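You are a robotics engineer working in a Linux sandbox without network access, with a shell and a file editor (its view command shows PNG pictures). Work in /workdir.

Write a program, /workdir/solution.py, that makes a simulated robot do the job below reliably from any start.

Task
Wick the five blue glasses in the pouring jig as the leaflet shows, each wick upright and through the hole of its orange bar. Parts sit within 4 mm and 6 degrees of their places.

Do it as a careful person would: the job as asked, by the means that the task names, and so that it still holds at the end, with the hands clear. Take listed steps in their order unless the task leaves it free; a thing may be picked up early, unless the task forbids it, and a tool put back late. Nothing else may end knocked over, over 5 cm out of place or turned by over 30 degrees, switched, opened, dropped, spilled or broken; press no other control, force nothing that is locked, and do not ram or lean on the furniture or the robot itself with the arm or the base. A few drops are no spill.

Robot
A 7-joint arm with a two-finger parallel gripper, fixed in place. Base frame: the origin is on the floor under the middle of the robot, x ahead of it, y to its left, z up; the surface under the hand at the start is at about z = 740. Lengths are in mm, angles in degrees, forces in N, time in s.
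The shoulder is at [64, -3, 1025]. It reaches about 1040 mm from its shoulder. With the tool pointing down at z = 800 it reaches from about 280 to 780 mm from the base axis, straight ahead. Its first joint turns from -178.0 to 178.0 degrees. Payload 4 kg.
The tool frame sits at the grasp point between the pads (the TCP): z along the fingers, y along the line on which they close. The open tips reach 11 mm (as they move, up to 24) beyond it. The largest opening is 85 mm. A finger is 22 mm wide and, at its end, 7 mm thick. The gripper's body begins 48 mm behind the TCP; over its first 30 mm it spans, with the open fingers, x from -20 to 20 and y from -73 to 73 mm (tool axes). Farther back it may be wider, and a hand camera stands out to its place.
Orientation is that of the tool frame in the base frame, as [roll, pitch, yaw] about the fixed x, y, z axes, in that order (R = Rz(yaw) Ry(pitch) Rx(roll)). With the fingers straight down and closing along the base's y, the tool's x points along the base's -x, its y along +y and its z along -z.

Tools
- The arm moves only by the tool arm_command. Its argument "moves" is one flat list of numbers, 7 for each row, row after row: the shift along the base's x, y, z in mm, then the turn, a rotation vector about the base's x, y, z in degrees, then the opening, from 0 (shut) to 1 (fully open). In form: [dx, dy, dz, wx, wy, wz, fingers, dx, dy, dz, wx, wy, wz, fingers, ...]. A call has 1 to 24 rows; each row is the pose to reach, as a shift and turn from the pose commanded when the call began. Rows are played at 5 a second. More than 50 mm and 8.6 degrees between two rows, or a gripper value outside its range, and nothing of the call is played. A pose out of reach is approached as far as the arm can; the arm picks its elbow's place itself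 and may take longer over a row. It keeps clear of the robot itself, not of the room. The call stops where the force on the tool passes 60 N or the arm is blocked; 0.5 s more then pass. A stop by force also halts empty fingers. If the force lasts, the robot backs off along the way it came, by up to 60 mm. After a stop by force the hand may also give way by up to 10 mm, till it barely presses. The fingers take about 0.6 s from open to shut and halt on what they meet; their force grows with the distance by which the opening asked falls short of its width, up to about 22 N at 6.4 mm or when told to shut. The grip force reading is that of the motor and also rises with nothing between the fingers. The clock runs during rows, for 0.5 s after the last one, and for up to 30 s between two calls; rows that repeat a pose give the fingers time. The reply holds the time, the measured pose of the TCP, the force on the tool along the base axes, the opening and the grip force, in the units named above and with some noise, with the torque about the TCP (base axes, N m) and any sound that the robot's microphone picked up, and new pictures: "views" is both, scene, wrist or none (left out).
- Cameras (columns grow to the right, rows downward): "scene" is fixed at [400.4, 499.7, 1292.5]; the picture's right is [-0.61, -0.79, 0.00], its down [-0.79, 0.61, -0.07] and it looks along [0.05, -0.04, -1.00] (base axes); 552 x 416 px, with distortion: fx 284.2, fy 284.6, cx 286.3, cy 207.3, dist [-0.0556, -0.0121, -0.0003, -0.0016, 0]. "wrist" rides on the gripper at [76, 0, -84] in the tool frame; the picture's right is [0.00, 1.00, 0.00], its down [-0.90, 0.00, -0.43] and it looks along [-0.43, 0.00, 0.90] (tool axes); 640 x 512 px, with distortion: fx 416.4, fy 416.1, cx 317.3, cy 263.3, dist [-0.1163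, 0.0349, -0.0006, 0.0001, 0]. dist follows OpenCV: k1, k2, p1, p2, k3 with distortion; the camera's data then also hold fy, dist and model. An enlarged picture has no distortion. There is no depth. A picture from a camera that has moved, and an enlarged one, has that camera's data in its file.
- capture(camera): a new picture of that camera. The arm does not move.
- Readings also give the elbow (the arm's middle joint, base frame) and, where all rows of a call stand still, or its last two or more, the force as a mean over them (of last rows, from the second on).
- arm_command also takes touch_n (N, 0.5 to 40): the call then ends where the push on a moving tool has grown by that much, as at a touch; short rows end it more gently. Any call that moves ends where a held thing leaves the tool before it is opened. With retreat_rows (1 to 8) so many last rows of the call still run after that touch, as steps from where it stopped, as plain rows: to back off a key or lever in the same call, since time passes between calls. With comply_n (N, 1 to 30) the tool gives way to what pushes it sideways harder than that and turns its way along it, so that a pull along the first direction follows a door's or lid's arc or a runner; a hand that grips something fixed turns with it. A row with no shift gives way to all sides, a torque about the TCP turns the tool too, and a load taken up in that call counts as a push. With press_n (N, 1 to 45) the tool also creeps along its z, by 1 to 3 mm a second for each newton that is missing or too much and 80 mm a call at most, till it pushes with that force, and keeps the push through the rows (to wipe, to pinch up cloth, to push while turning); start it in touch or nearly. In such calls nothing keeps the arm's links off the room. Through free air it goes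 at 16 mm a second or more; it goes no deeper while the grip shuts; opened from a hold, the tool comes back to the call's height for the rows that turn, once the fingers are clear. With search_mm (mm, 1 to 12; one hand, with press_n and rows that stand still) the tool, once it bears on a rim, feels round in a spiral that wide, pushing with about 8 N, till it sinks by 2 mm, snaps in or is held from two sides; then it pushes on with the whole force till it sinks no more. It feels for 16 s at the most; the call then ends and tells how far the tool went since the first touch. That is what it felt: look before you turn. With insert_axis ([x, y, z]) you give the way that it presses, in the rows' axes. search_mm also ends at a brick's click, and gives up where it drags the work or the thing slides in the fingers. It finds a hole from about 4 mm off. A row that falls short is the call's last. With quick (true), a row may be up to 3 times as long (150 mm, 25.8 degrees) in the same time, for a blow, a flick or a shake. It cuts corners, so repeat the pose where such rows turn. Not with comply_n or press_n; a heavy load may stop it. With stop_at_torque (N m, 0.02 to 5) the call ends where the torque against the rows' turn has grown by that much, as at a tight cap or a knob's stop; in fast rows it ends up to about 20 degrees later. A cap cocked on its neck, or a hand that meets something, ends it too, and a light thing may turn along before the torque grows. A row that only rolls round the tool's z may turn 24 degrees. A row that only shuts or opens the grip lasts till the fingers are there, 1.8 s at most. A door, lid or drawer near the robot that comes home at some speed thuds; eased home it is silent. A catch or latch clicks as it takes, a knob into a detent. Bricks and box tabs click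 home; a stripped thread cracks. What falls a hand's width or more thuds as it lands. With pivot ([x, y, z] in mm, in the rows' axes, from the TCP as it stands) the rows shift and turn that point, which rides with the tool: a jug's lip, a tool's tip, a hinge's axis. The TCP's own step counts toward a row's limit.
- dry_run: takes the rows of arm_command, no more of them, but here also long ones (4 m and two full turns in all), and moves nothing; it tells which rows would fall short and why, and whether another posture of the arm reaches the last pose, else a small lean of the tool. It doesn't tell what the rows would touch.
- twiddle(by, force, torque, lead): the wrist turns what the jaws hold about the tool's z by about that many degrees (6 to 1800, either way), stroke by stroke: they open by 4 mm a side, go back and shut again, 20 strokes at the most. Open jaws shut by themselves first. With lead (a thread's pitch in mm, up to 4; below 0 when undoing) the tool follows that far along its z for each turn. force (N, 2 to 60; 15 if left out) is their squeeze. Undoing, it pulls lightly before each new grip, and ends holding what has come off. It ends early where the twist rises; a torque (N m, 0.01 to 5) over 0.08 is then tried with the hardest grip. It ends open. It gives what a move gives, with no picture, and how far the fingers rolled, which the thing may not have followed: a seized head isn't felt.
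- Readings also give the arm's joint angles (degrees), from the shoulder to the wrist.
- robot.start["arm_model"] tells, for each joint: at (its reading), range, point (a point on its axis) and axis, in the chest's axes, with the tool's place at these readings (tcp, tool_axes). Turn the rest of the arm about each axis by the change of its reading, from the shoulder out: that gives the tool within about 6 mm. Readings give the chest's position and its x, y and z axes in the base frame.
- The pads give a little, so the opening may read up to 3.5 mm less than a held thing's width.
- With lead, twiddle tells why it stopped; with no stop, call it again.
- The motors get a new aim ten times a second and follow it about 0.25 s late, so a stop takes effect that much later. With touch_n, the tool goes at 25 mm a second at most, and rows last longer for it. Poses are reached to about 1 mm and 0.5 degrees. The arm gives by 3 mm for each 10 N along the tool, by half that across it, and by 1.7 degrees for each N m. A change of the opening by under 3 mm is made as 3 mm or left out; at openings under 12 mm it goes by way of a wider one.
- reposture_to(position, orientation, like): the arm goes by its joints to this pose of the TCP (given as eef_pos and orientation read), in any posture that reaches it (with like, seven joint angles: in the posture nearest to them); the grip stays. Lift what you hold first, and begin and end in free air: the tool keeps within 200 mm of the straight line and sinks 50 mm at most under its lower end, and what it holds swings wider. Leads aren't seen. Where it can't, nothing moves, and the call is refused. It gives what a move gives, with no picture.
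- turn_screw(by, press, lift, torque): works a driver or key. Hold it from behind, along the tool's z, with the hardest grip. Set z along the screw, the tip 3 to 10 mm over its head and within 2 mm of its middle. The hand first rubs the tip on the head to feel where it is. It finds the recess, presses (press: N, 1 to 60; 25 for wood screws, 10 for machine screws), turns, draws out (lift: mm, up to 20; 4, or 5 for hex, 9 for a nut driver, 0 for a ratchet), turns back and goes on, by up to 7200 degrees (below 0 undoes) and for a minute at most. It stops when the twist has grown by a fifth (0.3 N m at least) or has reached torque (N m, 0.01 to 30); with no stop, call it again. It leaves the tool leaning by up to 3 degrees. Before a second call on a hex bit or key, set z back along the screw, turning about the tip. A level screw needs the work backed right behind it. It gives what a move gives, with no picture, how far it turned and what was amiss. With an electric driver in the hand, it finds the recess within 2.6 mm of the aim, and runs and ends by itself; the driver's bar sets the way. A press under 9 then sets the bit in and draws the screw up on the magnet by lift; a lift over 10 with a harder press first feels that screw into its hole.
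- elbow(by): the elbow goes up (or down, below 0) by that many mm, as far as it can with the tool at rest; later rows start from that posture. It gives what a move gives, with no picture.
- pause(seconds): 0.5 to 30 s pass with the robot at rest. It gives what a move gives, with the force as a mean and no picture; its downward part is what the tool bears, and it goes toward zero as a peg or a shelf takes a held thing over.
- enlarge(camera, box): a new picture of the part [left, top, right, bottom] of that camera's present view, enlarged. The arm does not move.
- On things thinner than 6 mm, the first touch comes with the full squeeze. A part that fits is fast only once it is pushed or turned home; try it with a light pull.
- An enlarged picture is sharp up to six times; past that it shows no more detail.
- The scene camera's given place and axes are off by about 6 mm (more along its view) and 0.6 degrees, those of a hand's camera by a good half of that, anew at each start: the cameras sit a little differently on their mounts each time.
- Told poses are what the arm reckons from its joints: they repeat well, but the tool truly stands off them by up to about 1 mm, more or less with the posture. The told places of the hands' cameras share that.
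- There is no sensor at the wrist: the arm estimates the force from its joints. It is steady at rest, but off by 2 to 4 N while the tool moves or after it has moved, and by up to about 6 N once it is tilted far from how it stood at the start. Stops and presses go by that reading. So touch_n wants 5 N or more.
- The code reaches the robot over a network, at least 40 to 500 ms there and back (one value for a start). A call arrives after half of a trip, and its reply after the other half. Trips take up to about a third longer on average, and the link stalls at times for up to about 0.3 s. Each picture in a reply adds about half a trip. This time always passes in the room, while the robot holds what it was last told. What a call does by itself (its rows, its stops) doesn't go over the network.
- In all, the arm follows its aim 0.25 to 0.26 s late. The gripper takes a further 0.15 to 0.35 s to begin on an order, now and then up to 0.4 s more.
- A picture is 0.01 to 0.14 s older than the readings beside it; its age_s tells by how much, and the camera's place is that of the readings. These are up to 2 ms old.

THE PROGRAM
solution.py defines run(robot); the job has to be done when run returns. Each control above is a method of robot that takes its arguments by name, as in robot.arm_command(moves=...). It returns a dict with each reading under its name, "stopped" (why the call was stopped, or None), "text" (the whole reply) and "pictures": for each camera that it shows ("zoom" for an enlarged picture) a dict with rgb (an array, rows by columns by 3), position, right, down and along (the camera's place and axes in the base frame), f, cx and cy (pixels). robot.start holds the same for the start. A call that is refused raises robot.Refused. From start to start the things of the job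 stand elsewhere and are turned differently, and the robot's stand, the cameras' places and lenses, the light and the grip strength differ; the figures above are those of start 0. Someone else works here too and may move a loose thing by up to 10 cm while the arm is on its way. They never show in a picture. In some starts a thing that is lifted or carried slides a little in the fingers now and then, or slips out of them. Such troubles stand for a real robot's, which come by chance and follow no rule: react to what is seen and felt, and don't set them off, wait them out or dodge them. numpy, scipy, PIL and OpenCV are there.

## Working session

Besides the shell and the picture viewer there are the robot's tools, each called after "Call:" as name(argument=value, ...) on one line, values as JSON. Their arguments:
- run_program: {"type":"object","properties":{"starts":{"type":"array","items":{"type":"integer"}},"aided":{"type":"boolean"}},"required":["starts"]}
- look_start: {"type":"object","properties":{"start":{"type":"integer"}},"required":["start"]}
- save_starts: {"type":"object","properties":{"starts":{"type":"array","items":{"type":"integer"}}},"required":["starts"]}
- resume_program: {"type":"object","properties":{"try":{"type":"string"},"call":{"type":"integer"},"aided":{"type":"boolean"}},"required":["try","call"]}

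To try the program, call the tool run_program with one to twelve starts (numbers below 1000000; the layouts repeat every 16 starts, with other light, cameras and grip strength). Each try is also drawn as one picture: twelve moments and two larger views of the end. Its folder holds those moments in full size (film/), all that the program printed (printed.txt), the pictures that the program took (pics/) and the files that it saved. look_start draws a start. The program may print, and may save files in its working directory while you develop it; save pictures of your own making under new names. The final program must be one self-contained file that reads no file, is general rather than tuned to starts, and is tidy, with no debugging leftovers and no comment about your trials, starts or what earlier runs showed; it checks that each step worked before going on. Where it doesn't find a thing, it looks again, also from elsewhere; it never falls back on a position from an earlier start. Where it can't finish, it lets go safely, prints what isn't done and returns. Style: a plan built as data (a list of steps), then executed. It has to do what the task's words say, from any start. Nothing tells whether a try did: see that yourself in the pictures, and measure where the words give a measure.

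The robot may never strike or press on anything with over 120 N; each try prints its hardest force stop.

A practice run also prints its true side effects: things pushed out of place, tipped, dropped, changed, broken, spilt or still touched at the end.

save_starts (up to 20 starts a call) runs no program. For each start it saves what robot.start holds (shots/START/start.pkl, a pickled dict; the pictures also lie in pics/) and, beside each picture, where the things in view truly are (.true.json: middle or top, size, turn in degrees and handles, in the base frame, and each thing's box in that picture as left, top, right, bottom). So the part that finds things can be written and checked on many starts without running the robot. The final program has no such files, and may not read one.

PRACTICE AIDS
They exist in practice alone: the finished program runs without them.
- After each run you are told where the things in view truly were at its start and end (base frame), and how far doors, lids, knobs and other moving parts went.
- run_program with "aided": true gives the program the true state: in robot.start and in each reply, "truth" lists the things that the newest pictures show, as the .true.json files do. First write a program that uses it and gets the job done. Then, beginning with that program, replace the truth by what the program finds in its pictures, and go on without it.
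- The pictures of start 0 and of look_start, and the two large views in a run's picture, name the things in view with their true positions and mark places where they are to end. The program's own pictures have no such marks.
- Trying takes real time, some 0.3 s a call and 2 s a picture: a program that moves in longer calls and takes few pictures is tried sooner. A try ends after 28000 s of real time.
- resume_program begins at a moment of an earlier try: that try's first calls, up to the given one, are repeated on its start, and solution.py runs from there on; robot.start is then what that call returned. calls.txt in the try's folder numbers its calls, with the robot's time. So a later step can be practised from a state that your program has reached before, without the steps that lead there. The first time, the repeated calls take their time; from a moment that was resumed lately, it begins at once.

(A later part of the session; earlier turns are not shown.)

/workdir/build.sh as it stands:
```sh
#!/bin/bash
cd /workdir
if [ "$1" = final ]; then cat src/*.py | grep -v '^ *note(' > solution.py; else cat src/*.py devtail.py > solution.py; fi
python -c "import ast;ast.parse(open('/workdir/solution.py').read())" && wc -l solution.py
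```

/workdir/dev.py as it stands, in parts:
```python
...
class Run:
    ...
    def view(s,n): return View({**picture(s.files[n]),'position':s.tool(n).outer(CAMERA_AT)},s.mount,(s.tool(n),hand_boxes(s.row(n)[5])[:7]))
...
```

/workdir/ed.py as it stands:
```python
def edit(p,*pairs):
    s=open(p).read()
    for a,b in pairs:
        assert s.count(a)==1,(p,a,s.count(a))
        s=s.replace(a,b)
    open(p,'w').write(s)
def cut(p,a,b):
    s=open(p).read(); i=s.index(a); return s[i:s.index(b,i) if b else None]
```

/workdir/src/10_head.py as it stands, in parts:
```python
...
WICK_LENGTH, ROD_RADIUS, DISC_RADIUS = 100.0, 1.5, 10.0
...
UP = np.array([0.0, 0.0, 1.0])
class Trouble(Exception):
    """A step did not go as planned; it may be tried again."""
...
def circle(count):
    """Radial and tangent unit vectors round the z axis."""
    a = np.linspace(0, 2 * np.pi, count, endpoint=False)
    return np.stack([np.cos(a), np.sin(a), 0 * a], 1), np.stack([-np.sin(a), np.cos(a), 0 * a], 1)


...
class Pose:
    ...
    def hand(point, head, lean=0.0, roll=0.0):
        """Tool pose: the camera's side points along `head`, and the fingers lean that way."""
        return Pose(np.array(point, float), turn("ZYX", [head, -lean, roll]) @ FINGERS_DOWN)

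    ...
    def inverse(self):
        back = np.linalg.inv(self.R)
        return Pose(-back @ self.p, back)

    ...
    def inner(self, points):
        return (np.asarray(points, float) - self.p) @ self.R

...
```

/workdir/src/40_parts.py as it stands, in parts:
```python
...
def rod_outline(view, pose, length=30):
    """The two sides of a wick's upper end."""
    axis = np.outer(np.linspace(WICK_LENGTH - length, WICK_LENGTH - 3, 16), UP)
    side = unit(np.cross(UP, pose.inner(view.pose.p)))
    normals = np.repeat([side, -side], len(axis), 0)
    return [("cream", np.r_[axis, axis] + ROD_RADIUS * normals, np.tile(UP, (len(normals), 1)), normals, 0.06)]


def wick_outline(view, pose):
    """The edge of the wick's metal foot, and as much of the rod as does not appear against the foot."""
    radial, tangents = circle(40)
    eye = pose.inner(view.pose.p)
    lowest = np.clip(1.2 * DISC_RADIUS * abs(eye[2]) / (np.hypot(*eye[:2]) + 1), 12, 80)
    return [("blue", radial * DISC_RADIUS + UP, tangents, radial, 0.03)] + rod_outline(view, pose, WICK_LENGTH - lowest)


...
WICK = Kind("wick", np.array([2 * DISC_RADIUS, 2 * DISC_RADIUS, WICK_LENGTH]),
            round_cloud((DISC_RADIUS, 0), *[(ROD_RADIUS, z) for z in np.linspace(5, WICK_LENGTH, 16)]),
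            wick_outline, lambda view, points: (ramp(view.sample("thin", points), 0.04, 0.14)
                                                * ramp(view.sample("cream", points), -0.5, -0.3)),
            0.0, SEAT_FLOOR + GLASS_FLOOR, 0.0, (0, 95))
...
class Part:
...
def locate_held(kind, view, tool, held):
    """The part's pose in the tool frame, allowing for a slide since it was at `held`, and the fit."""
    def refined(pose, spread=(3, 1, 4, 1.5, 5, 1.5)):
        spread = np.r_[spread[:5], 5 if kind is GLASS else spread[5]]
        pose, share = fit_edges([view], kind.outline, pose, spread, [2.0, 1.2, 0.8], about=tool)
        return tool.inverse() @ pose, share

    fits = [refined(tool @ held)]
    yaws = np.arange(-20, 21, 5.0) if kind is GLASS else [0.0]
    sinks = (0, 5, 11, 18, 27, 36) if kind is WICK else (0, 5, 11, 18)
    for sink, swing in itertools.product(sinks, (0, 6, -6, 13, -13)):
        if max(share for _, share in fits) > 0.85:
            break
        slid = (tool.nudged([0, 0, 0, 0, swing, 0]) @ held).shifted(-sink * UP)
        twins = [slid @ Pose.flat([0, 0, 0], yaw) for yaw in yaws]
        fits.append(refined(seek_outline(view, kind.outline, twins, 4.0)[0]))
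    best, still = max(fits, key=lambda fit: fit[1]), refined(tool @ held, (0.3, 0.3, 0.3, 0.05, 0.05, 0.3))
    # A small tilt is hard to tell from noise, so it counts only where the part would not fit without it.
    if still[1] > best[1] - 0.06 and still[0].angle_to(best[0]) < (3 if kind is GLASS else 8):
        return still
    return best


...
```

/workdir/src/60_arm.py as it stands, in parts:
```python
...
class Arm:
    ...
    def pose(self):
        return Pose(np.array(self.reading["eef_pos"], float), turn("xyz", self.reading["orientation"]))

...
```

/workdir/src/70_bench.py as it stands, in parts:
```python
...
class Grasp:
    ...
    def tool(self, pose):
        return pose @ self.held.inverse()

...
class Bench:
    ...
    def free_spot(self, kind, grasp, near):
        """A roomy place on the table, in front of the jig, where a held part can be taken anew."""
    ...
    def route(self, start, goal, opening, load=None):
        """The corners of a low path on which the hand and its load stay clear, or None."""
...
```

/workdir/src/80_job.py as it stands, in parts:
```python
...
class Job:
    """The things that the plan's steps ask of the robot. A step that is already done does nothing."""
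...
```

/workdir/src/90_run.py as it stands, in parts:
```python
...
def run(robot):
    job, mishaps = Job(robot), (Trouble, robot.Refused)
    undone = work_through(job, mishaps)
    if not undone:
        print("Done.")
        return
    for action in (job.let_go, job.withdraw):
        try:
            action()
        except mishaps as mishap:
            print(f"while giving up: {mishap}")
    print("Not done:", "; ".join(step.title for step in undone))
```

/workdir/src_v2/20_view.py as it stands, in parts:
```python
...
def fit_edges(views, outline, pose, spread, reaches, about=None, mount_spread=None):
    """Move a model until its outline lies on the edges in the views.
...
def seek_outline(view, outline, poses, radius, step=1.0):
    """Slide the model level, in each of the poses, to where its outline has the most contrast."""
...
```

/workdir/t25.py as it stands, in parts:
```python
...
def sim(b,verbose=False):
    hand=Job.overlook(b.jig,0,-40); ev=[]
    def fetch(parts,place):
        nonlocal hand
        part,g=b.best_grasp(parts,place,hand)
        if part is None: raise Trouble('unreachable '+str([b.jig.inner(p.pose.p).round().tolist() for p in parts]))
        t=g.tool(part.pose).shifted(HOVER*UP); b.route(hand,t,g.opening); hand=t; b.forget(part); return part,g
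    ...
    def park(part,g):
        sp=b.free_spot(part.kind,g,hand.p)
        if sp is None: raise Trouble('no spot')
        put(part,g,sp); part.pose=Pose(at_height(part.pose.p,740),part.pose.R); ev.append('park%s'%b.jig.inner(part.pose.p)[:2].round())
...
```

```bash
cd /workdir && python - <<'E'
from ed import *
edit('src/40_parts.py',
('''def wick_outline(view, pose):
    """The edge of the wick's metal foot, and as much of the rod as does not appear against the foot."""
    radial, tangents = circle(40)
    eye = pose.inner(view.pose.p)
    lowest = np.clip(1.2 * DISC_RADIUS * abs(eye[2]) / (np.hypot(*eye[:2]) + 1), 12, 80)
    return [("blue", radial * DISC_RADIUS + UP, tangents, radial, 0.03)] + rod_outline(view, pose, WICK_LENGTH - lowest)
''','''def foot_outline(view, pose):
    """The edge of a wick's metal foot."""
    radial, tangents = circle(40)
    return [("blue", radial * DISC_RADIUS + UP, tangents, radial, 0.03)]


def wick_outline(view, pose):
    """The foot, and as much of the rod as does not appear against it."""
    eye = pose.inner(view.pose.p)
    lowest = np.clip(1.2 * DISC_RADIUS * abs(eye[2]) / (np.hypot(*eye[:2]) + 1), 12, 80)
    return foot_outline(view, pose) + rod_outline(view, pose, WICK_LENGTH - lowest)
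'''),
('''        pose, share = fit_edges([view], kind.outline, pose, spread, [2.0, 1.2, 0.8], about=tool)
        return tool.inverse() @ pose, share

    fits = [refined(tool @ held)]
''','''        pose, share = fit_edges([view], outline, pose, spread, [2.0, 1.2, 0.8], about=tool)
        return tool.inverse() @ pose, share

    outline = foot_outline if kind is WICK else kind.outline
    fits = [refined(tool @ held)]
'''),
('seek_outline(view, kind.outline, twins, 4.0)','seek_outline(view, outline, twins, 4.0)'))
E
./build.sh; cat plansim.py; cat t34.py; (python t39.py 0 > o1.txt 2>&1 & python t39.py 1 > o2.txt 2>&1; wait); cat o1.txt o2.txt
```

```text
1749 solution.py
from lays import *
import sys,time
def true_benches():
    out={}
    for s,T in sorted(layouts().items()):
        W=[t for t in T if 'long wick' in t['name']]; yaw=W[0]['yaw']; c=np.mean([t['centre'] for t in W],0)
        jig=Pose.flat(at_height(c,740)-turn('z',yaw)@[300,-30,0],yaw)
        lf=[t for t in T if 'leaflet' in t['name']]
        leaf=jig.inverse()@(Pose.flat(at_height(lf[0]['centre'],740),lf[0]['yaw'])@Pose.flat([0,-72.5,0],0)) if lf else Pose.flat([0,70,0],0)
        parts=[(k.name,jig.inverse()@Pose.flat(at_height(t['centre'],t['centre'][2]//1*0+(744 if k is WICK else 740)),t['yaw']+90*(k is BAR))) for k,n in((GLASS,'flower glass'),(WICK,'long wick'),(BAR,'centring bar')) for t in T if n in t['name']]
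        out[s]=(jig,leaf,parts)
    return out
K={k.name:k for k in(GLASS,WICK,BAR)}
def bench_of(jig,leaf,parts):
    b=Bench(jig,jig@leaf); b.rack=jig@Pose.flat([300,-30,0],90)
    for n,p in parts: b.add(Part(K[n],jig@p))
    return b
if __name__=='__main__':
    B=true_benches()
    for s,(jig,leaf,parts) in B.items():
        st=pickle.load(open(f'shots/{s}/start.pkl','rb'))
        print(s,jig.p[:2].round(),'hand',jig.inner(st['eef_pos']).round(),'brg %d'%(bearing(jig.p)-bearing(st['eef_pos'])),'leaf',leaf.p[:2].round(),round(leaf.yaw),'bars',' '.join('%d,%d,%d'%(*p.p[:2],wrap(p.yaw,180)) for n,p in parts if n=='bar'))
    jig,leaf,parts=B[6]; b=bench_of(jig,leaf,[(n,p) for n,p in parts if n=='bar' and p.p[0]<-150 and p.p[1]>-70])
    for k in (GLASS,WICK,BAR):
        for q in range(5):
            if (k,q)!=(BAR,0): b.seated[k,q]=Part(k,b.place_of(k,q))
    part=b.loose[0]; cloud=b.cloud(part); rows=[]
    for g in grasps(BAR):
        t=g.tool(part.pose); bx=hand_boxes(g.opening)
        rows.append((min(gap_to_boxes(t.shifted(r*UP).inner(cloud),bx,25) for r in np.linspace(0,70,6)),min(ease(t),ease(t.shifted(70*UP))),g.width,*t.hand_angles()[:2],t.outer(box_corners(bx))[:,2].min()))
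    print(np.array(sorted(rows,key=lambda r:-r[0])[:10]))
"""plan-only simulation of righting fallen parts"""
from plansim import *
B=true_benches()
def trial(s,kind,rest,g):
    jig,leaf,parts=B[s]; b=bench_of(jig,leaf,parts); n=int(g.integers(0,5))
    for k in KINDS:
        for q in range(5):
            if KINDS.index(k)<KINDS.index(kind) or (k is kind and 4-q<n): b.forget(b.loose_ones(k)[0]); b.seated[k,q]=Part(k,b.place_of(k,q))
    b.forget(b.loose_ones(kind)[0]); cloud=b.cloud()
    while True:
        part=Part(kind,jig@Pose.flat([g.uniform(-300,280),g.uniform(-150,110),0],g.uniform(0,360))@resting(kind,rest),True)
        if np.min(np.linalg.norm(part.cloud[:,None,:2]-cloud[None,:,:2],axis=2))>4 and b.leaflet.inner(part.pose.p)[1]<30: break
    b.add(part); hand=Job.overlook(jig,0,-40); ev=[s,kind.name,rest,jig.inner(part.middle)[:2].round().tolist(),round(wrap(part.pose.yaw-jig.yaw))]
    for _ in range(4):
        if not part.toppled: break
        nv=sum(b.route(hand,camera_aimed(part.middle,300,jig.yaw+h,l),OPEN) is not None for h,l in CLOSE_LOOKS)
        if nv<3: ev.append('views%d'%nv)
        p,gr=b.best_grasp([part],part.pose,hand)
        if p is None: return ev+['NOGRASP']
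        t=gr.tool(part.pose).shifted(HOVER*UP)
        if b.route(hand,t,gr.opening) is None: return ev+['NOPATH']
        hand=t; b.forget(part); sp=b.free_spot(kind,gr,hand.p)
        if sp is None: return ev+['NOSPOT']
        t=gr.tool(sp).shifted(HOVER*UP)
        if b.route(hand,t,gr.opening,Part(kind,gr.held)) is None: return ev+['NOPATH2',unwound_angles(hand).round(),unwound_angles(t).round()]
        ev.append('%d>%d:%d'%(hand.hand_angles()[1],t.hand_angles()[1],gr.lands)); hand=t; part.pose=sp.shifted(-3*UP); b.add(part)
    return ev+(['STILL'] if part.toppled else [])
g=np.random.default_rng(int(sys.argv[1]))
for i in range(int(sys.argv[2])):
    kind,rest=[(GLASS,84),(WICK,95),(BAR,90),(GLASS,84),(WICK,95),(BAR,180)][i%6]; t0=time.time()
    print(*trial(int(g.integers(0,16)),kind,rest,g),'%.0fs'%(time.time()-t0),flush=True)
206 #213 t400 held wick  0.65 [ 0.1 -1.1 -0. ] [158. -20.  -0.]
210 #213 t417 held wick  0.53 [-0.   0.5 -0.4] [165. -10.   0.]
240 #146 t310 held wick  0.68 [-0.4  0.8 -0.2] [45. -0. -0.]
240 #262 t612 held wick  0.62 [ 0.3 -0.6 -0.5] [-45.  -0.   0.]
244 #186 t398 held wick  0.75 [-0.2  0.5 -0.2] [45. -0.  0.]
244 #269 t568 held wick  0.62 [  0.9   1.  -57.4] [121.   0.   0.]
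244 #461 t994 held wick  0.78 [-0.7 -0.5 -0.5] [-45.   0.   0.]
held [[ 0.53  0.01  0.01  0.  ]
 [ 0.88  0.08  0.06  0.06]
 [ 0.97  0.28  0.35  0.32]
 [ 1.    0.99  1.35 57.41]] sight [0.76 0.86 0.97] inspect [0.94 0.97 0.99] [0.43, 0.46, 0.44, 0.4]
205 #130 t241 held wick  0.72 [ 0.7 -0.3  0.2] [45. 10.  0.]
207 #140 t278 held wick  0.70 [-0.  -0.1 -0.8] [30. 10.  0.]
207 #223 t433 held wick  0.68 [-0.7  0.4 -0.2] [158. -30.   0.]
207 #227 t444 held wick  0.72 [-0.2  0.2  0.2] [-60. -30.  -0.]
209 #127 t243 held wick  0.88 [1.2 0.2 2.2] [45. 10. -0.]
209 #130 t249 held wick  1.00 [ 1.2 -2.2  2. ] [-45.  11.  -0.]
209 #189 t349 held wick  0.60 [ 0.  -1.2 -0.7] [159. -20.   0.]
241 #228 t436 held wick  0.75 [1.  1.  0.8] [21. 10. -0.]
243 #183 t378 held wick  0.78 [0.5 0.6 0. ] [45. 10. -0.]
243 #408 t808 held wick  0.68 [ 0.2 -0.1 -0.1] [-45.  -0.  -0.]
245 #156 t337 held wick  0.70 [ 0.1 -0.3  0. ] [-0. -0.  0.]
245 #291 t614 held wick  0.62 [-0.3  0.9 -0.2] [-90.   0.  -0.]
247 #163 t382 held wick  0.70 [ 0.6 -0.4 -0.4] [60. -0. -0.]
247 #167 t392 held wick  0.95 [ 0.6 -1.1  2.5] [-60.  -0.  -0.]
247 #263 t565 held wick  0.97 [ 0.1 -0.4  2. ] [-15.  10.  -0.]
held [[0.6  0.01 0.   0.  ]
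 [0.75 0.06 0.06 0.07]
 [0.95 0.31 0.41 0.33]
 [1.   1.27 2.18 2.46]] sight [0.71 0.86 0.97] inspect [0.96 0.97 0.97] []
```

```bash
cd /workdir && python - <<'E'
s=open('t25.py').read()
s=s.replace("b.route(","route(").replace("    def fetch(parts,place):","    def route(*a):\n        if b.route(*a) is None: raise Trouble('no path')\n    def fetch(parts,place):")
s=s.replace("b.free_spot(part.kind,g,hand.p)","b.free_spot(part.kind,g,hand.p)")
open('t25.py','w').write(s)
from ed import *
edit('src/90_run.py',("job, mishaps = Job(robot), (Trouble, robot.Refused)","job, mishaps = Job(robot), (Trouble, robot.Refused, ValueError, cv2.error)"))
E
./build.sh; (timeout 560 python t25.py 0 1 2 3 4 5 6 7 > o1.txt 2>&1 & timeout 560 python t25.py 8 9 10 11 12 13 14 15 > o2.txt 2>&1; wait); cat o1.txt o2.txt
```

```text
1749 solution.py
0 [] 29
1 [] 32
2 [] 24
3 ['park[ 180. -130.]'] 30
4 [] 37
5 [] 31
6 ['early[-168.  -59.]', 'park[ 210. -155.]', 'park[   0. -130.]'] 34
7 ['park[  60. -130.]'] 35
8 ['park[-150. -130.]', 'park[ 180. -130.]'] 30
9 ['park[-120. -130.]'] 25
10 ['park[ 180. -130.]'] 26
11 [] 31
12 [] 34
13 ['park[ 120. -130.]'] 25
14 ['park[  90. -130.]'] 44
15 ['park[  90. -130.]'] 42
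```

Call:
run_program(starts=[248,249,250,251,252,253,254,255,256,257,258,259], aided=true)

```text
start 248: the program ran to its end; ended at 962 s after 507 calls; force stops 0; side effects: none; picture: runs/018_start248/film.png
truly, at the start (base frame, mm): blue flower glass middle [310.0, 372.0, 770.0], turned 134.0 degrees; long wick middle [694.0, 86.0, 794.0], turned -45.0 degrees; centring bar middle [429.0, 299.0, 747.0], turned -116.0 degrees; blue flower glass middle [379.0, 660.0, 770.0], turned -51.0 degrees; long wick middle [723.0, 115.0, 794.0], turned -45.0 degrees; centring bar middle [394.0, 416.0, 747.0], turned -72.0 degrees; blue flower glass middle [220.0, 546.0, 770.0], turned 24.0 degrees; long wick middle [753.0, 145.0, 794.0], turned -45.0 degrees; centring bar middle [471.0, 366.0, 747.0], turned 12.0 degrees; blue flower glass middle [344.0, 514.0, 770.0], turned 169.0 degrees; long wick middle [783.0, 175.0, 794.0], turned -45.0 degrees; centring bar middle [545.0, 267.0, 747.0], turned 6.0 degrees; blue flower glass middle [292.0, 616.0, 770.0], turned 167.0 degrees; long wick middle [812.0, 204.0, 794.0], turned -45.0 degrees; centring bar middle [914.0, 240.0, 747.0], turned 126.0 degrees; wicking leaflet middle [674.0, 443.0, 883.0], turned -45.0 degrees
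truly, at the end (base frame, mm): blue flower glass middle [669.0, 273.0, 776.0], turned 90.0 degrees; long wick middle [668.0, 273.0, 803.0], turned -90.0 degrees; centring bar middle [668.0, 272.0, 807.0], turned -45.0 degrees; blue flower glass middle [509.0, 432.0, 776.0], turned -90.0 degrees; long wick middle [616.0, 325.0, 803.0], turned -123.0 degrees; centring bar middle [562.0, 378.0, 807.0], turned 135.0 degrees; blue flower glass middle [615.0, 326.0, 776.0], turned -45.0 degrees; long wick middle [562.0, 378.0, 803.0], turned 33.0 degrees; centring bar middle [509.0, 431.0, 807.0], turned 135.0 degrees; blue flower glass middle [456.0, 483.0, 776.0], turned -180.0 degrees; long wick middle [509.0, 431.0, 803.0], turned -102.0 degrees; centring bar middle [615.0, 326.0, 807.0], turned 135.0 degrees; blue flower glass middle [563.0, 378.0, 776.0], turned 135.0 degrees; long wick middle [456.0, 485.0, 803.0], turned 98.0 degrees; centring bar middle [456.0, 485.0, 807.0], turned 135.0 degrees; wicking leaflet middle [674.0, 443.0, 883.0], turned -45.0 degrees
glass at seat 4: stopped in row 5: the held thing left the tool; the commanded pose is now the measured one
wick at seat 1: stopped in row 7: the held thing left the tool; the commanded pose is now the measured one
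Done.

start 249: the program ran to its end; ended at 836 s after 417 calls; force stops 0; side effects: none; picture: runs/018_start249/film.png
truly, at the start (base frame, mm): blue flower glass middle [313.0, 336.0, 770.0], turned -78.0 degrees; long wick middle [764.0, -56.0, 794.0], turned -45.0 degrees; centring bar middle [540.0, 559.0, 747.0], turned -116.0 degrees; blue flower glass middle [240.0, 391.0, 770.0], turned 84.0 degrees; long wick middle [794.0, -26.0, 794.0], turned -45.0 degrees; centring bar middle [485.0, 269.0, 747.0], turned -59.0 degrees; blue flower glass middle [489.0, 413.0, 770.0], turned 147.0 degrees; long wick middle [824.0, 4.0, 794.0], turned -45.0 degrees; centring bar middle [393.0, 254.0, 747.0], turned 143.0 degrees; blue flower glass middle [393.0, 442.0, 770.0], turned 61.0 degrees; long wick middle [853.0, 34.0, 794.0], turned -45.0 degrees; centring bar middle [518.0, 146.0, 747.0], turned -55.0 degrees; blue flower glass middle [431.0, 530.0, 770.0], turned 131.0 degrees; long wick middle [883.0, 63.0, 794.0], turned -45.0 degrees; centring bar middle [709.0, 18.0, 747.0], turned -33.0 degrees
truly, at the end (base frame, mm): blue flower glass middle [739.0, 132.0, 776.0], turned 0.0 degrees; long wick middle [739.0, 131.0, 803.0], turned -72.0 degrees; centring bar middle [580.0, 291.0, 807.0], turned 135.0 degrees; blue flower glass middle [685.0, 185.0, 776.0], turned -90.0 degrees; long wick middle [686.0, 184.0, 803.0], turned -102.0 degrees; centring bar middle [527.0, 343.0, 807.0], turned -45.0 degrees; blue flower glass middle [580.0, 290.0, 776.0], turned -45.0 degrees; long wick middle [633.0, 237.0, 803.0], turned -129.0 degrees; centring bar middle [738.0, 131.0, 807.0], turned -45.0 degrees; blue flower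 glass middle [633.0, 238.0, 776.0], turned 45.0 degrees; long wick middle [580.0, 290.0, 803.0], turned 100.0 degrees; centring bar middle [686.0, 184.0, 807.0], turned 135.0 degrees; blue flower glass middle [527.0, 343.0, 776.0], turned 135.0 degrees; long wick middle [528.0, 343.0, 803.0], turned 32.0 degrees; centring bar middle [632.0, 237.0, 807.0], turned 135.0 degrees; wicking leaflet middle [755.0, 330.0, 883.0], turned -42.0 degrees
glass at seat 1: the glass met something above its place
Done.

start 250: the program ran to its end; ended at 684 s after 365 calls; force stops 0; side effects: none; picture: runs/018_start250/film.png
truly, at the start (base frame, mm): blue flower glass middle [404.0, 605.0, 770.0], turned 104.0 degrees; long wick middle [658.0, 50.0, 794.0], turned -45.0 degrees; centring bar middle [488.0, 252.0, 747.0], turned -174.0 degrees; blue flower glass middle [243.0, 434.0, 770.0], turned -59.0 degrees; long wick middle [688.0, 80.0, 794.0], turned -45.0 degrees; centring bar middle [323.0, 332.0, 747.0], turned 45.0 degrees; blue flower glass middle [403.0, 353.0, 770.0], turned -176.0 degrees; long wick middle [718.0, 110.0, 794.0], turned -45.0 degrees; centring bar middle [619.0, 136.0, 747.0], turned -111.0 degrees; blue flower glass middle [282.0, 574.0, 770.0], turned 69.0 degrees; long wick middle [747.0, 140.0, 794.0], turned -45.0 degrees; centring bar middle [710.0, 200.0, 749.0], turned -127.0 degrees; blue flower glass middle [355.0, 509.0, 770.0], turned -10.0 degrees; long wick middle [777.0, 169.0, 794.0], turned -45.0 degrees; centring bar middle [631.0, 7.0, 747.0], turned 68.0 degrees; wicking leaflet middle [637.0, 453.0, 883.0], turned -45.0 degrees
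truly, at the end (base frame, mm): blue flower glass middle [421.0, 449.0, 776.0], turned 135.0 degrees; long wick middle [633.0, 236.0, 803.0], turned -30.0 degrees; centring bar middle [474.0, 396.0, 807.0], turned -45.0 degrees; blue flower glass middle [632.0, 236.0, 776.0], turned 90.0 degrees; long wick middle [580.0, 290.0, 803.0], turned -90.0 degrees; centring bar middle [633.0, 237.0, 807.0], turned 135.0 degrees; blue flower glass middle [580.0, 290.0, 776.0], turned -90.0 degrees; long wick middle [527.0, 343.0, 803.0], turned -165.0 degrees; centring bar middle [579.0, 290.0, 807.0], turned 135.0 degrees; blue flower glass middle [474.0, 396.0, 776.0], turned 90.0 degrees; long wick middle [474.0, 396.0, 803.0], turned 45.0 degrees; centring bar middle [421.0, 449.0, 807.0], turned -45.0 degrees; blue flower glass middle [526.0, 343.0, 776.0], turned 180.0 degrees; long wick middle [421.0, 448.0, 803.0], turned 64.0 degrees; centring bar middle [527.0, 343.0, 807.0], turned -45.0 degrees; wicking leaflet middle [637.0, 453.0, 883.0], turned -45.0 degrees
Done.

start 251: the program ran to its end; ended at 727 s after 384 calls; force stops 0; side effects: none; picture: runs/018_start251/film.png
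truly, at the start (base frame, mm): blue flower glass middle [196.0, 528.0, 770.0], turned 28.0 degrees; long wick middle [658.0, 50.0, 794.0], turned -45.0 degrees; centring bar middle [353.0, 270.0, 747.0], turned -44.0 degrees; blue flower glass middle [332.0, 454.0, 770.0], turned -92.0 degrees; long wick middle [688.0, 80.0, 794.0], turned -45.0 degrees; centring bar middle [227.0, 438.0, 747.0], turned 79.0 degrees; blue flower glass middle [441.0, 333.0, 770.0], turned -127.0 degrees; long wick middle [718.0, 110.0, 794.0], turned -45.0 degrees; centring bar middle [533.0, 106.0, 747.0], turned 38.0 degrees; blue flower glass middle [442.0, 645.0, 770.0], turned 138.0 degrees; long wick middle [747.0, 140.0, 794.0], turned -45.0 degrees; centring bar middle [480.0, 258.0, 747.0], turned -81.0 degrees; blue flower glass middle [302.0, 667.0, 770.0], turned -123.0 degrees; long wick middle [777.0, 169.0, 794.0], turned -45.0 degrees; centring bar middle [783.0, 73.0, 747.0], turned 145.0 degrees; wicking leaflet middle [643.0, 408.0, 883.0], turned -47.0 degrees
truly, at the end (base frame, mm): blue flower glass middle [578.0, 292.0, 776.0], turned 1.0 degrees; long wick middle [632.0, 238.0, 803.0], turned -108.0 degrees; centring bar middle [527.0, 344.0, 807.0], turned -45.0 degrees; blue flower glass middle [633.0, 238.0, 776.0], turned -180.0 degrees; long wick middle [579.0, 290.0, 803.0], turned -154.0 degrees; centring bar middle [632.0, 238.0, 807.0], turned 135.0 degrees; blue flower glass middle [526.0, 344.0, 776.0], turned 180.0 degrees; long wick middle [526.0, 344.0, 803.0], turned 45.0 degrees; centring bar middle [579.0, 290.0, 807.0], turned 136.0 degrees; blue flower glass middle [420.0, 449.0, 776.0], turned 90.0 degrees; long wick middle [473.0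, 397.0, 803.0], turned -156.0 degrees; centring bar middle [420.0, 450.0, 807.0], turned 135.0 degrees; blue flower glass middle [473.0, 396.0, 776.0], turned 90.0 degrees; long wick middle [420.0, 450.0, 803.0], turned -133.0 degrees; centring bar middle [473.0, 398.0, 807.0], turned 135.0 degrees; wicking leaflet middle [643.0, 408.0, 883.0], turned -47.0 degrees
bar at seat 4: the fingers met something on the way to a bar
Done.

start 252: the program ran to its end; ended at 720 s after 369 calls; force stops 0; side effects: none; picture: runs/018_start252/film.png
truly, at the start (base frame, mm): blue flower glass middle [334.0, 620.0, 770.0], turned 153.0 degrees; long wick middle [658.0, 121.0, 794.0], turned -45.0 degrees; centring bar middle [521.0, 263.0, 747.0], turned 73.0 degrees; blue flower glass middle [174.0, 494.0, 770.0], turned -101.0 degrees; long wick middle [688.0, 151.0, 794.0], turned -45.0 degrees; centring bar middle [404.0, 385.0, 747.0], turned -15.0 degrees; blue flower glass middle [275.0, 680.0, 770.0], turned -118.0 degrees; long wick middle [718.0, 181.0, 794.0], turned -45.0 degrees; centring bar middle [435.0, 307.0, 747.0], turned -70.0 degrees; blue flower glass middle [324.0, 458.0, 770.0], turned 97.0 degrees; long wick middle [747.0, 210.0, 794.0], turned -45.0 degrees; centring bar middle [579.0, 169.0, 747.0], turned 147.0 degrees; blue flower glass middle [398.0, 702.0, 770.0], turned -112.0 degrees; long wick middle [777.0, 240.0, 794.0], turned -45.0 degrees; centring bar middle [685.0, 39.0, 747.0], turned -62.0 degrees; matchbox middle [-14.0, 636.0, 758.0], turned -45.0 degrees
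truly, at the end (base frame, mm): blue flower glass middle [526.0, 413.0, 776.0], turned -45.0 degrees; long wick middle [633.0, 308.0, 803.0], turned -165.0 degrees; centring bar middle [474.0, 467.0, 807.0], turned -45.0 degrees; blue flower glass middle [633.0, 308.0, 776.0], turned -180.0 degrees; long wick middle [579.0, 361.0, 803.0], turned -90.0 degrees; centring bar middle [420.0, 519.0, 807.0], turned 135.0 degrees; blue flower glass middle [474.0, 467.0, 776.0], turned 135.0 degrees; long wick middle [526.0, 414.0, 803.0], turned 33.0 degrees; centring bar middle [633.0, 307.0, 807.0], turned 135.0 degrees; blue flower glass middle [580.0, 361.0, 776.0], turned 135.0 degrees; long wick middle [474.0, 467.0, 803.0], turned -105.0 degrees; centring bar middle [580.0, 361.0, 807.0], turned -45.0 degrees; blue flower glass middle [420.0, 519.0, 776.0], turned -180.0 degrees; long wick middle [420.0, 519.0, 803.0], turned -120.0 degrees; centring bar middle [527.0, 414.0, 807.0], turned 135.0 degrees; wicking leaflet middle [632.0, 504.0, 883.0], turned -50.0 degrees
glass at seat 3: the glass is not as it was seen
Done.

start 253: the program ran to its end; ended at 760 s after 366 calls; force stops 0; side effects: none; picture: runs/018_start253/film.png
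truly, at the start (base frame, mm): blue flower glass middle [291.0, 452.0, 770.0], turned 23.0 degrees; long wick middle [729.0, 50.0, 794.0], turned -45.0 degrees; centring bar middle [421.0, 500.0, 747.0], turned 138.0 degrees; blue flower glass middle [472.0, 243.0, 770.0], turned 24.0 degrees; long wick middle [759.0, 80.0, 794.0], turned -45.0 degrees; centring bar middle [355.0, 379.0, 747.0], turned 146.0 degrees; blue flower glass middle [234.0, 534.0, 770.0], turned -99.0 degrees; long wick middle [788.0, 110.0, 794.0], turned -45.0 degrees; centring bar middle [639.0, 75.0, 747.0], turned -90.0 degrees; blue flower glass middle [415.0, 588.0, 770.0], turned 38.0 degrees; long wick middle [818.0, 140.0, 794.0], turned -45.0 degrees; centring bar middle [448.0, 334.0, 747.0], turned -51.0 degrees; blue flower glass middle [452.0, 706.0, 770.0], turned 10.0 degrees; long wick middle [848.0, 169.0, 794.0], turned -45.0 degrees; centring bar middle [631.0, 199.0, 747.0], turned -66.0 degrees; matchbox middle [56.0, 566.0, 758.0], turned -45.0 degrees
truly, at the end (base frame, mm): blue flower glass middle [651.0, 290.0, 776.0], turned -180.0 degrees; long wick middle [703.0, 237.0, 803.0], turned -74.0 degrees; centring bar middle [544.0, 396.0, 807.0], turned 135.0 degrees; blue flower glass middle [704.0, 237.0, 776.0], turned 180.0 degrees; long wick middle [651.0, 290.0, 803.0], turned 2.0 degrees; centring bar middle [704.0, 237.0, 807.0], turned 135.0 degrees; blue flower glass middle [597.0, 343.0, 776.0], turned -90.0 degrees; long wick middle [598.0, 343.0, 803.0], turned -102.0 degrees; centring bar middle [597.0, 343.0, 807.0], turned 135.0 degrees; blue flower glass middle [543.0, 396.0, 776.0], turned -135.0 degrees; long wick middle [545.0, 396.0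, 803.0], turned -111.0 degrees; centring bar middle [651.0, 290.0, 807.0], turned -45.0 degrees; blue flower glass middle [491.0, 450.0, 776.0], turned -46.0 degrees; long wick middle [491.0, 449.0, 803.0], turned 94.0 degrees; centring bar middle [491.0, 449.0, 807.0], turned -44.0 degrees; wicking leaflet middle [711.0, 433.0, 883.0], turned -42.0 degrees
Done.

start 254: the program ran to its end; ended at 691 s after 367 calls; force stops 0; side effects: none; picture: runs/018_start254/film.png
truly, at the start (base frame, mm): blue flower glass middle [334.0, 569.0, 770.0], turned -3.0 degrees; long wick middle [694.0, 15.0, 794.0], turned -45.0 degrees; centring bar middle [462.0, 609.0, 747.0], turned -120.0 degrees; blue flower glass middle [267.0, 405.0, 770.0], turned 114.0 degrees; long wick middle [723.0, 45.0, 794.0], turned -45.0 degrees; centring bar middle [365.0, 491.0, 747.0], turned 143.0 degrees; blue flower glass middle [379.0, 270.0, 770.0], turned 152.0 degrees; long wick middle [753.0, 75.0, 794.0], turned -45.0 degrees; centring bar middle [473.0, 250.0, 747.0], turned -6.0 degrees; blue flower glass middle [195.0, 528.0, 770.0], turned -1.0 degrees; long wick middle [783.0, 104.0, 794.0], turned -45.0 degrees; centring bar middle [550.0, 178.0, 747.0], turned 122.0 degrees; blue flower glass middle [379.0, 384.0, 770.0], turned -53.0 degrees; long wick middle [812.0, 134.0, 794.0], turned -45.0 degrees; centring bar middle [576.0, 105.0, 747.0], turned 124.0 degrees; sealed scent vial middle [78.0, 601.0, 771.0], turned -45.0 degrees
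truly, at the end (base frame, mm): blue flower glass middle [456.0, 414.0, 776.0], turned -180.0 degrees; long wick middle [669.0, 200.0, 803.0], turned -180.0 degrees; centring bar middle [510.0, 359.0, 807.0], turned -45.0 degrees; blue flower glass middle [615.0, 254.0, 776.0], turned 135.0 degrees; long wick middle [615.0, 254.0, 803.0], turned 61.0 degrees; centring bar middle [615.0, 254.0, 807.0], turned 135.0 degrees; blue flower glass middle [670.0, 201.0, 776.0], turned 90.0 degrees; long wick middle [563.0, 307.0, 803.0], turned 33.0 degrees; centring bar middle [563.0, 307.0, 807.0], turned 135.0 degrees; blue flower glass middle [562.0, 307.0, 776.0], turned 180.0 degrees; long wick middle [510.0, 360.0, 803.0], turned -115.0 degrees; centring bar middle [456.0, 414.0, 807.0], turned -45.0 degrees; blue flower glass middle [511.0, 360.0, 776.0], turned -135.0 degrees; long wick middle [457.0, 414.0, 803.0], turned -52.0 degrees; centring bar middle [669.0, 200.0, 807.0], turned 135.0 degrees; wicking leaflet middle [654.0, 403.0, 883.0], turned -45.0 degrees
Done.

start 255: the program ran to its end; ended at 615 s after 340 calls; force stops 0; side effects: none; picture: runs/018_start255/film.png
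truly, at the start (base frame, mm): blue flower glass middle [259.0, 361.0, 770.0], turned 131.0 degrees; long wick middle [729.0, -20.0, 794.0], turned -45.0 degrees; centring bar middle [342.0, 475.0, 747.0], turned 149.0 degrees; blue flower glass middle [284.0, 547.0, 770.0], turned 16.0 degrees; long wick middle [759.0, 9.0, 794.0], turned -45.0 degrees; centring bar middle [430.0, 226.0, 747.0], turned -35.0 degrees; blue flower glass middle [557.0, 231.0, 770.0], turned -85.0 degrees; long wick middle [788.0, 39.0, 794.0], turned -45.0 degrees; centring bar middle [579.0, 139.0, 747.0], turned 126.0 degrees; blue flower glass middle [386.0, 387.0, 770.0], turned -48.0 degrees; long wick middle [818.0, 69.0, 794.0], turned -45.0 degrees; centring bar middle [673.0, 41.0, 747.0], turned 93.0 degrees; blue flower glass middle [425.0, 528.0, 770.0], turned -45.0 degrees; long wick middle [848.0, 99.0, 794.0], turned -45.0 degrees; centring bar middle [405.0, 291.0, 747.0], turned 141.0 degrees; matchbox middle [56.0, 495.0, 758.0], turned -45.0 degrees
truly, at the end (base frame, mm): blue flower glass middle [704.0, 166.0, 776.0], turned 90.0 degrees; long wick middle [704.0, 167.0, 803.0], turned -105.0 degrees; centring bar middle [597.0, 273.0, 807.0], turned 135.0 degrees; blue flower glass middle [545.0, 326.0, 776.0], turned -45.0 degrees; long wick middle [651.0, 220.0, 803.0], turned 3.0 degrees; centring bar middle [703.0, 166.0, 807.0], turned 135.0 degrees; blue flower glass middle [598.0, 273.0, 776.0], turned -135.0 degrees; long wick middle [598.0, 272.0, 803.0], turned -132.0 degrees; centring bar middle [491.0, 378.0, 807.0], turned 135.0 degrees; blue flower glass middle [651.0, 219.0, 776.0], turned -91.0 degrees; long wick middle [545.0, 326.0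, 803.0], turned 39.0 degrees; centring bar middle [544.0, 325.0, 807.0], turned 135.0 degrees; blue flower glass middle [491.0, 378.0, 776.0], turned 135.0 degrees; long wick middle [492.0, 378.0, 803.0], turned 48.0 degrees; centring bar middle [650.0, 219.0, 807.0], turned 135.0 degrees; wicking leaflet middle [669.0, 377.0, 883.0], turned -44.0 degrees
Done.

start 256: the program ran to its end; ended at 645 s after 350 calls; force stops 0; side effects: none; picture: runs/018_start256/film.png
truly, at the start (base frame, mm): blue flower glass middle [264.0, 460.0, 770.0], turned -159.0 degrees; long wick middle [623.0, 86.0, 794.0], turned -45.0 degrees; centring bar middle [329.0, 612.0, 747.0], turned 145.0 degrees; blue flower glass middle [146.0, 546.0, 770.0], turned -148.0 degrees; long wick middle [653.0, 115.0, 794.0], turned -45.0 degrees; centring bar middle [284.0, 366.0, 747.0], turned 162.0 degrees; blue flower glass middle [224.0, 705.0, 770.0], turned -52.0 degrees; long wick middle [682.0, 145.0, 794.0], turned -45.0 degrees; centring bar middle [526.0, 166.0, 747.0], turned 113.0 degrees; blue flower glass middle [220.0, 592.0, 770.0], turned 70.0 degrees; long wick middle [712.0, 175.0, 794.0], turned -45.0 degrees; centring bar middle [461.0, 319.0, 747.0], turned 29.0 degrees; blue flower glass middle [370.0, 716.0, 770.0], turned 20.0 degrees; long wick middle [742.0, 204.0, 794.0], turned -45.0 degrees; centring bar middle [744.0, 89.0, 747.0], turned 85.0 degrees; matchbox middle [-49.0, 601.0, 758.0], turned -45.0 degrees
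truly, at the end (base frame, mm): blue flower glass middle [597.0, 272.0, 776.0], turned 135.0 degrees; long wick middle [597.0, 272.0, 803.0], turned -105.0 degrees; centring bar middle [491.0, 378.0, 807.0], turned 135.0 degrees; blue flower glass middle [545.0, 325.0, 776.0], turned 0.0 degrees; long wick middle [544.0, 325.0, 803.0], turned 45.0 degrees; centring bar middle [545.0, 326.0, 807.0], turned 135.0 degrees; blue flower glass middle [437.0, 433.0, 776.0], turned -180.0 degrees; long wick middle [491.0, 379.0, 803.0], turned 75.0 degrees; centring bar middle [598.0, 272.0, 807.0], turned 135.0 degrees; blue flower glass middle [492.0, 378.0, 776.0], turned 90.0 degrees; long wick middle [438.0, 431.0, 803.0], turned -135.0 degrees; centring bar middle [385.0, 485.0, 807.0], turned -45.0 degrees; blue flower glass middle [385.0, 485.0, 776.0], turned -90.0 degrees; long wick middle [384.0, 485.0, 803.0], turned -93.0 degrees; centring bar middle [438.0, 431.0, 807.0], turned -45.0 degrees; wicking leaflet middle [597.0, 468.0, 883.0], turned -51.0 degrees
Done.

start 257: the program ran to its end; ended at 850 s after 370 calls; force stops 0; side effects: none; picture: runs/018_start257/film.png
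truly, at the start (base frame, mm): blue flower glass middle [284.0, 291.0, 770.0], turned -30.0 degrees; long wick middle [729.0, -91.0, 794.0], turned -45.0 degrees; centring bar middle [284.0, 397.0, 747.0], turned -133.0 degrees; blue flower glass middle [361.0, 351.0, 770.0], turned 37.0 degrees; long wick middle [759.0, -61.0, 794.0], turned -45.0 degrees; centring bar middle [468.0, 509.0, 747.0], turned -77.0 degrees; blue flower glass middle [466.0, 234.0, 770.0], turned 124.0 degrees; long wick middle [788.0, -32.0, 794.0], turned -45.0 degrees; centring bar middle [448.0, 133.0, 747.0], turned -56.0 degrees; blue flower glass middle [422.0, 401.0, 770.0], turned 49.0 degrees; long wick middle [818.0, -2.0, 794.0], turned -45.0 degrees; centring bar middle [583.0, 95.0, 747.0], turned 23.0 degrees; blue flower glass middle [332.0, 448.0, 770.0], turned -11.0 degrees; long wick middle [848.0, 28.0, 794.0], turned -45.0 degrees; centring bar middle [663.0, 30.0, 747.0], turned 46.0 degrees; wicking leaflet middle [707.0, 285.0, 883.0], turned -52.0 degrees
truly, at the end (base frame, mm): blue flower glass middle [598.0, 202.0, 776.0], turned 135.0 degrees; long wick middle [704.0, 96.0, 803.0], turned -12.0 degrees; centring bar middle [651.0, 148.0, 807.0], turned 135.0 degrees; blue flower glass middle [545.0, 255.0, 776.0], turned 0.0 degrees; long wick middle [651.0, 149.0, 803.0], turned -15.0 degrees; centring bar middle [597.0, 202.0, 807.0], turned -45.0 degrees; blue flower glass middle [703.0, 96.0, 776.0], turned -45.0 degrees; long wick middle [597.0, 202.0, 803.0], turned -147.0 degrees; centring bar middle [703.0, 96.0, 807.0], turned 135.0 degrees; blue flower glass middle [491.0, 308.0, 776.0], turned -135.0 degrees; long wick middle [545.0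, 254.0, 803.0], turned 54.0 degrees; centring bar middle [492.0, 308.0, 807.0], turned 135.0 degrees; blue flower glass middle [651.0, 150.0, 776.0], turned -45.0 degrees; long wick middle [491.0, 309.0, 803.0], turned -128.0 degrees; centring bar middle [545.0, 255.0, 807.0], turned 135.0 degrees; wicking leaflet middle [707.0, 285.0, 883.0], turned -52.0 degrees
glass at seat 5: the fingers did not close on the glass
Done.

start 258: the program ran to its end; ended at 730 s after 361 calls; force stops 0; side effects: none; picture: runs/018_start258/film.png
truly, at the start (base frame, mm): blue flower glass middle [289.0, 524.0, 770.0], turned -12.0 degrees; long wick middle [623.0, 86.0, 794.0], turned -45.0 degrees; centring bar middle [283.0, 421.0, 747.0], turned 44.0 degrees; blue flower glass middle [313.0, 752.0, 770.0], turned 178.0 degrees; long wick middle [653.0, 115.0, 794.0], turned -45.0 degrees; centring bar middle [437.0, 287.0, 747.0], turned 173.0 degrees; blue flower glass middle [339.0, 653.0, 770.0], turned 5.0 degrees; long wick middle [682.0, 145.0, 794.0], turned -45.0 degrees; centring bar middle [519.0, 181.0, 747.0], turned -20.0 degrees; blue flower glass middle [243.0, 688.0, 770.0], turned -103.0 degrees; long wick middle [712.0, 175.0, 794.0], turned -45.0 degrees; centring bar middle [558.0, 44.0, 747.0], turned -125.0 degrees; blue flower glass middle [168.0, 505.0, 770.0], turned 60.0 degrees; long wick middle [742.0, 204.0, 794.0], turned -45.0 degrees; centring bar middle [724.0, 257.0, 747.0], turned 121.0 degrees; wicking leaflet middle [594.0, 493.0, 883.0], turned -47.0 degrees
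truly, at the end (base frame, mm): blue flower glass middle [545.0, 325.0, 776.0], turned 0.0 degrees; long wick middle [598.0, 272.0, 803.0], turned -104.0 degrees; centring bar middle [545.0, 325.0, 807.0], turned -45.0 degrees; blue flower glass middle [385.0, 484.0, 776.0], turned 45.0 degrees; long wick middle [545.0, 325.0, 803.0], turned -164.0 degrees; centring bar middle [439.0, 431.0, 807.0], turned -45.0 degrees; blue flower glass middle [491.0, 378.0, 776.0], turned 135.0 degrees; long wick middle [491.0, 378.0, 803.0], turned 75.0 degrees; centring bar middle [598.0, 271.0, 807.0], turned 135.0 degrees; blue flower glass middle [438.0, 431.0, 776.0], turned 135.0 degrees; long wick middle [439.0, 431.0, 803.0], turned 0.0 degrees; centring bar middle [492.0, 378.0, 807.0], turned 135.0 degrees; blue flower glass middle [597.0, 272.0, 776.0], turned 45.0 degrees; long wick middle [385.0, 485.0, 803.0], turned -55.0 degrees; centring bar middle [386.0, 484.0, 807.0], turned -45.0 degrees; wicking leaflet middle [594.0, 493.0, 883.0], turned -47.0 degrees
Done.

start 259: the program ran to its end; ended at 881 s after 398 calls; force stops 0; side effects: none; picture: runs/018_start259/film.png
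truly, at the start (base frame, mm): blue flower glass middle [532.0, 108.0, 770.0], turned -117.0 degrees; long wick middle [729.0, -20.0, 794.0], turned -45.0 degrees; centring bar middle [316.0, 492.0, 747.0], turned 18.0 degrees; blue flower glass middle [205.0, 485.0, 770.0], turned -133.0 degrees; long wick middle [759.0, 9.0, 794.0], turned -45.0 degrees; centring bar middle [654.0, 23.0, 747.0], turned 156.0 degrees; blue flower glass middle [395.0, 605.0, 770.0], turned -165.0 degrees; long wick middle [788.0, 39.0, 794.0], turned -45.0 degrees; centring bar middle [482.0, 248.0, 747.0], turned 9.0 degrees; blue flower glass middle [352.0, 287.0, 770.0], turned -25.0 degrees; long wick middle [818.0, 69.0, 794.0], turned -45.0 degrees; centring bar middle [835.0, 189.0, 747.0], turned 159.0 degrees; blue flower glass middle [412.0, 364.0, 770.0], turned 8.0 degrees; long wick middle [848.0, 99.0, 794.0], turned -45.0 degrees; centring bar middle [724.0, 101.0, 747.0], turned -80.0 degrees; wicking leaflet middle [671.0, 411.0, 883.0], turned -48.0 degrees
truly, at the end (base frame, mm): blue flower glass middle [651.0, 219.0, 776.0], turned 91.0 degrees; long wick middle [729.0, -20.0, 794.0], turned -45.0 degrees; centring bar middle [313.0, 496.0, 747.0], turned 17.0 degrees; blue flower glass middle [598.0, 271.0, 776.0], turned 45.0 degrees; long wick middle [759.0, 9.0, 794.0], turned -45.0 degrees; centring bar middle [654.0, 23.0, 747.0], turned 156.0 degrees; blue flower glass middle [347.0, 423.0, 761.0], turned -64.0 degrees; long wick middle [788.0, 39.0, 794.0], turned -45.0 degrees; centring bar middle [482.0, 248.0, 747.0], turned 9.0 degrees; blue flower glass middle [704.0, 166.0, 776.0], turned 45.0 degrees; long wick middle [818.0, 69.0, 794.0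], turned -45.0 degrees; centring bar middle [835.0, 189.0, 747.0], turned 159.0 degrees; blue flower glass middle [545.0, 325.0, 776.0], turned 0.0 degrees; long wick middle [848.0, 99.0, 794.0], turned -45.0 degrees; centring bar middle [724.0, 101.0, 747.0], turned -80.0 degrees; wicking leaflet middle [671.0, 411.0, 883.0], turned -48.0 degrees
glass at seat 2: the fingers did not close on the glass
glass at seat 1: stopped in row 6: the held thing left the tool; the commanded pose is now the measured one
glass at seat 1: stopped in row 9: the held thing left the tool; the commanded pose is now the measured one
glass at seat 1: the fingers did not close on the glass
glass at seat 1: the fingers did not close on the glass
glass at seat 1: the fingers did not close on the glass
Not done: glass at seat 1; wick at seat 5; wick at seat 4; wick at seat 3; wick at seat 2; wick at seat 1; bar at seat 5; bar at seat 4; bar at seat 3; bar at seat 2; bar at seat 1; look over seat 1; look over seat 2; look over seat 3; look over seat 4; look over seat 5; take the hand away
```

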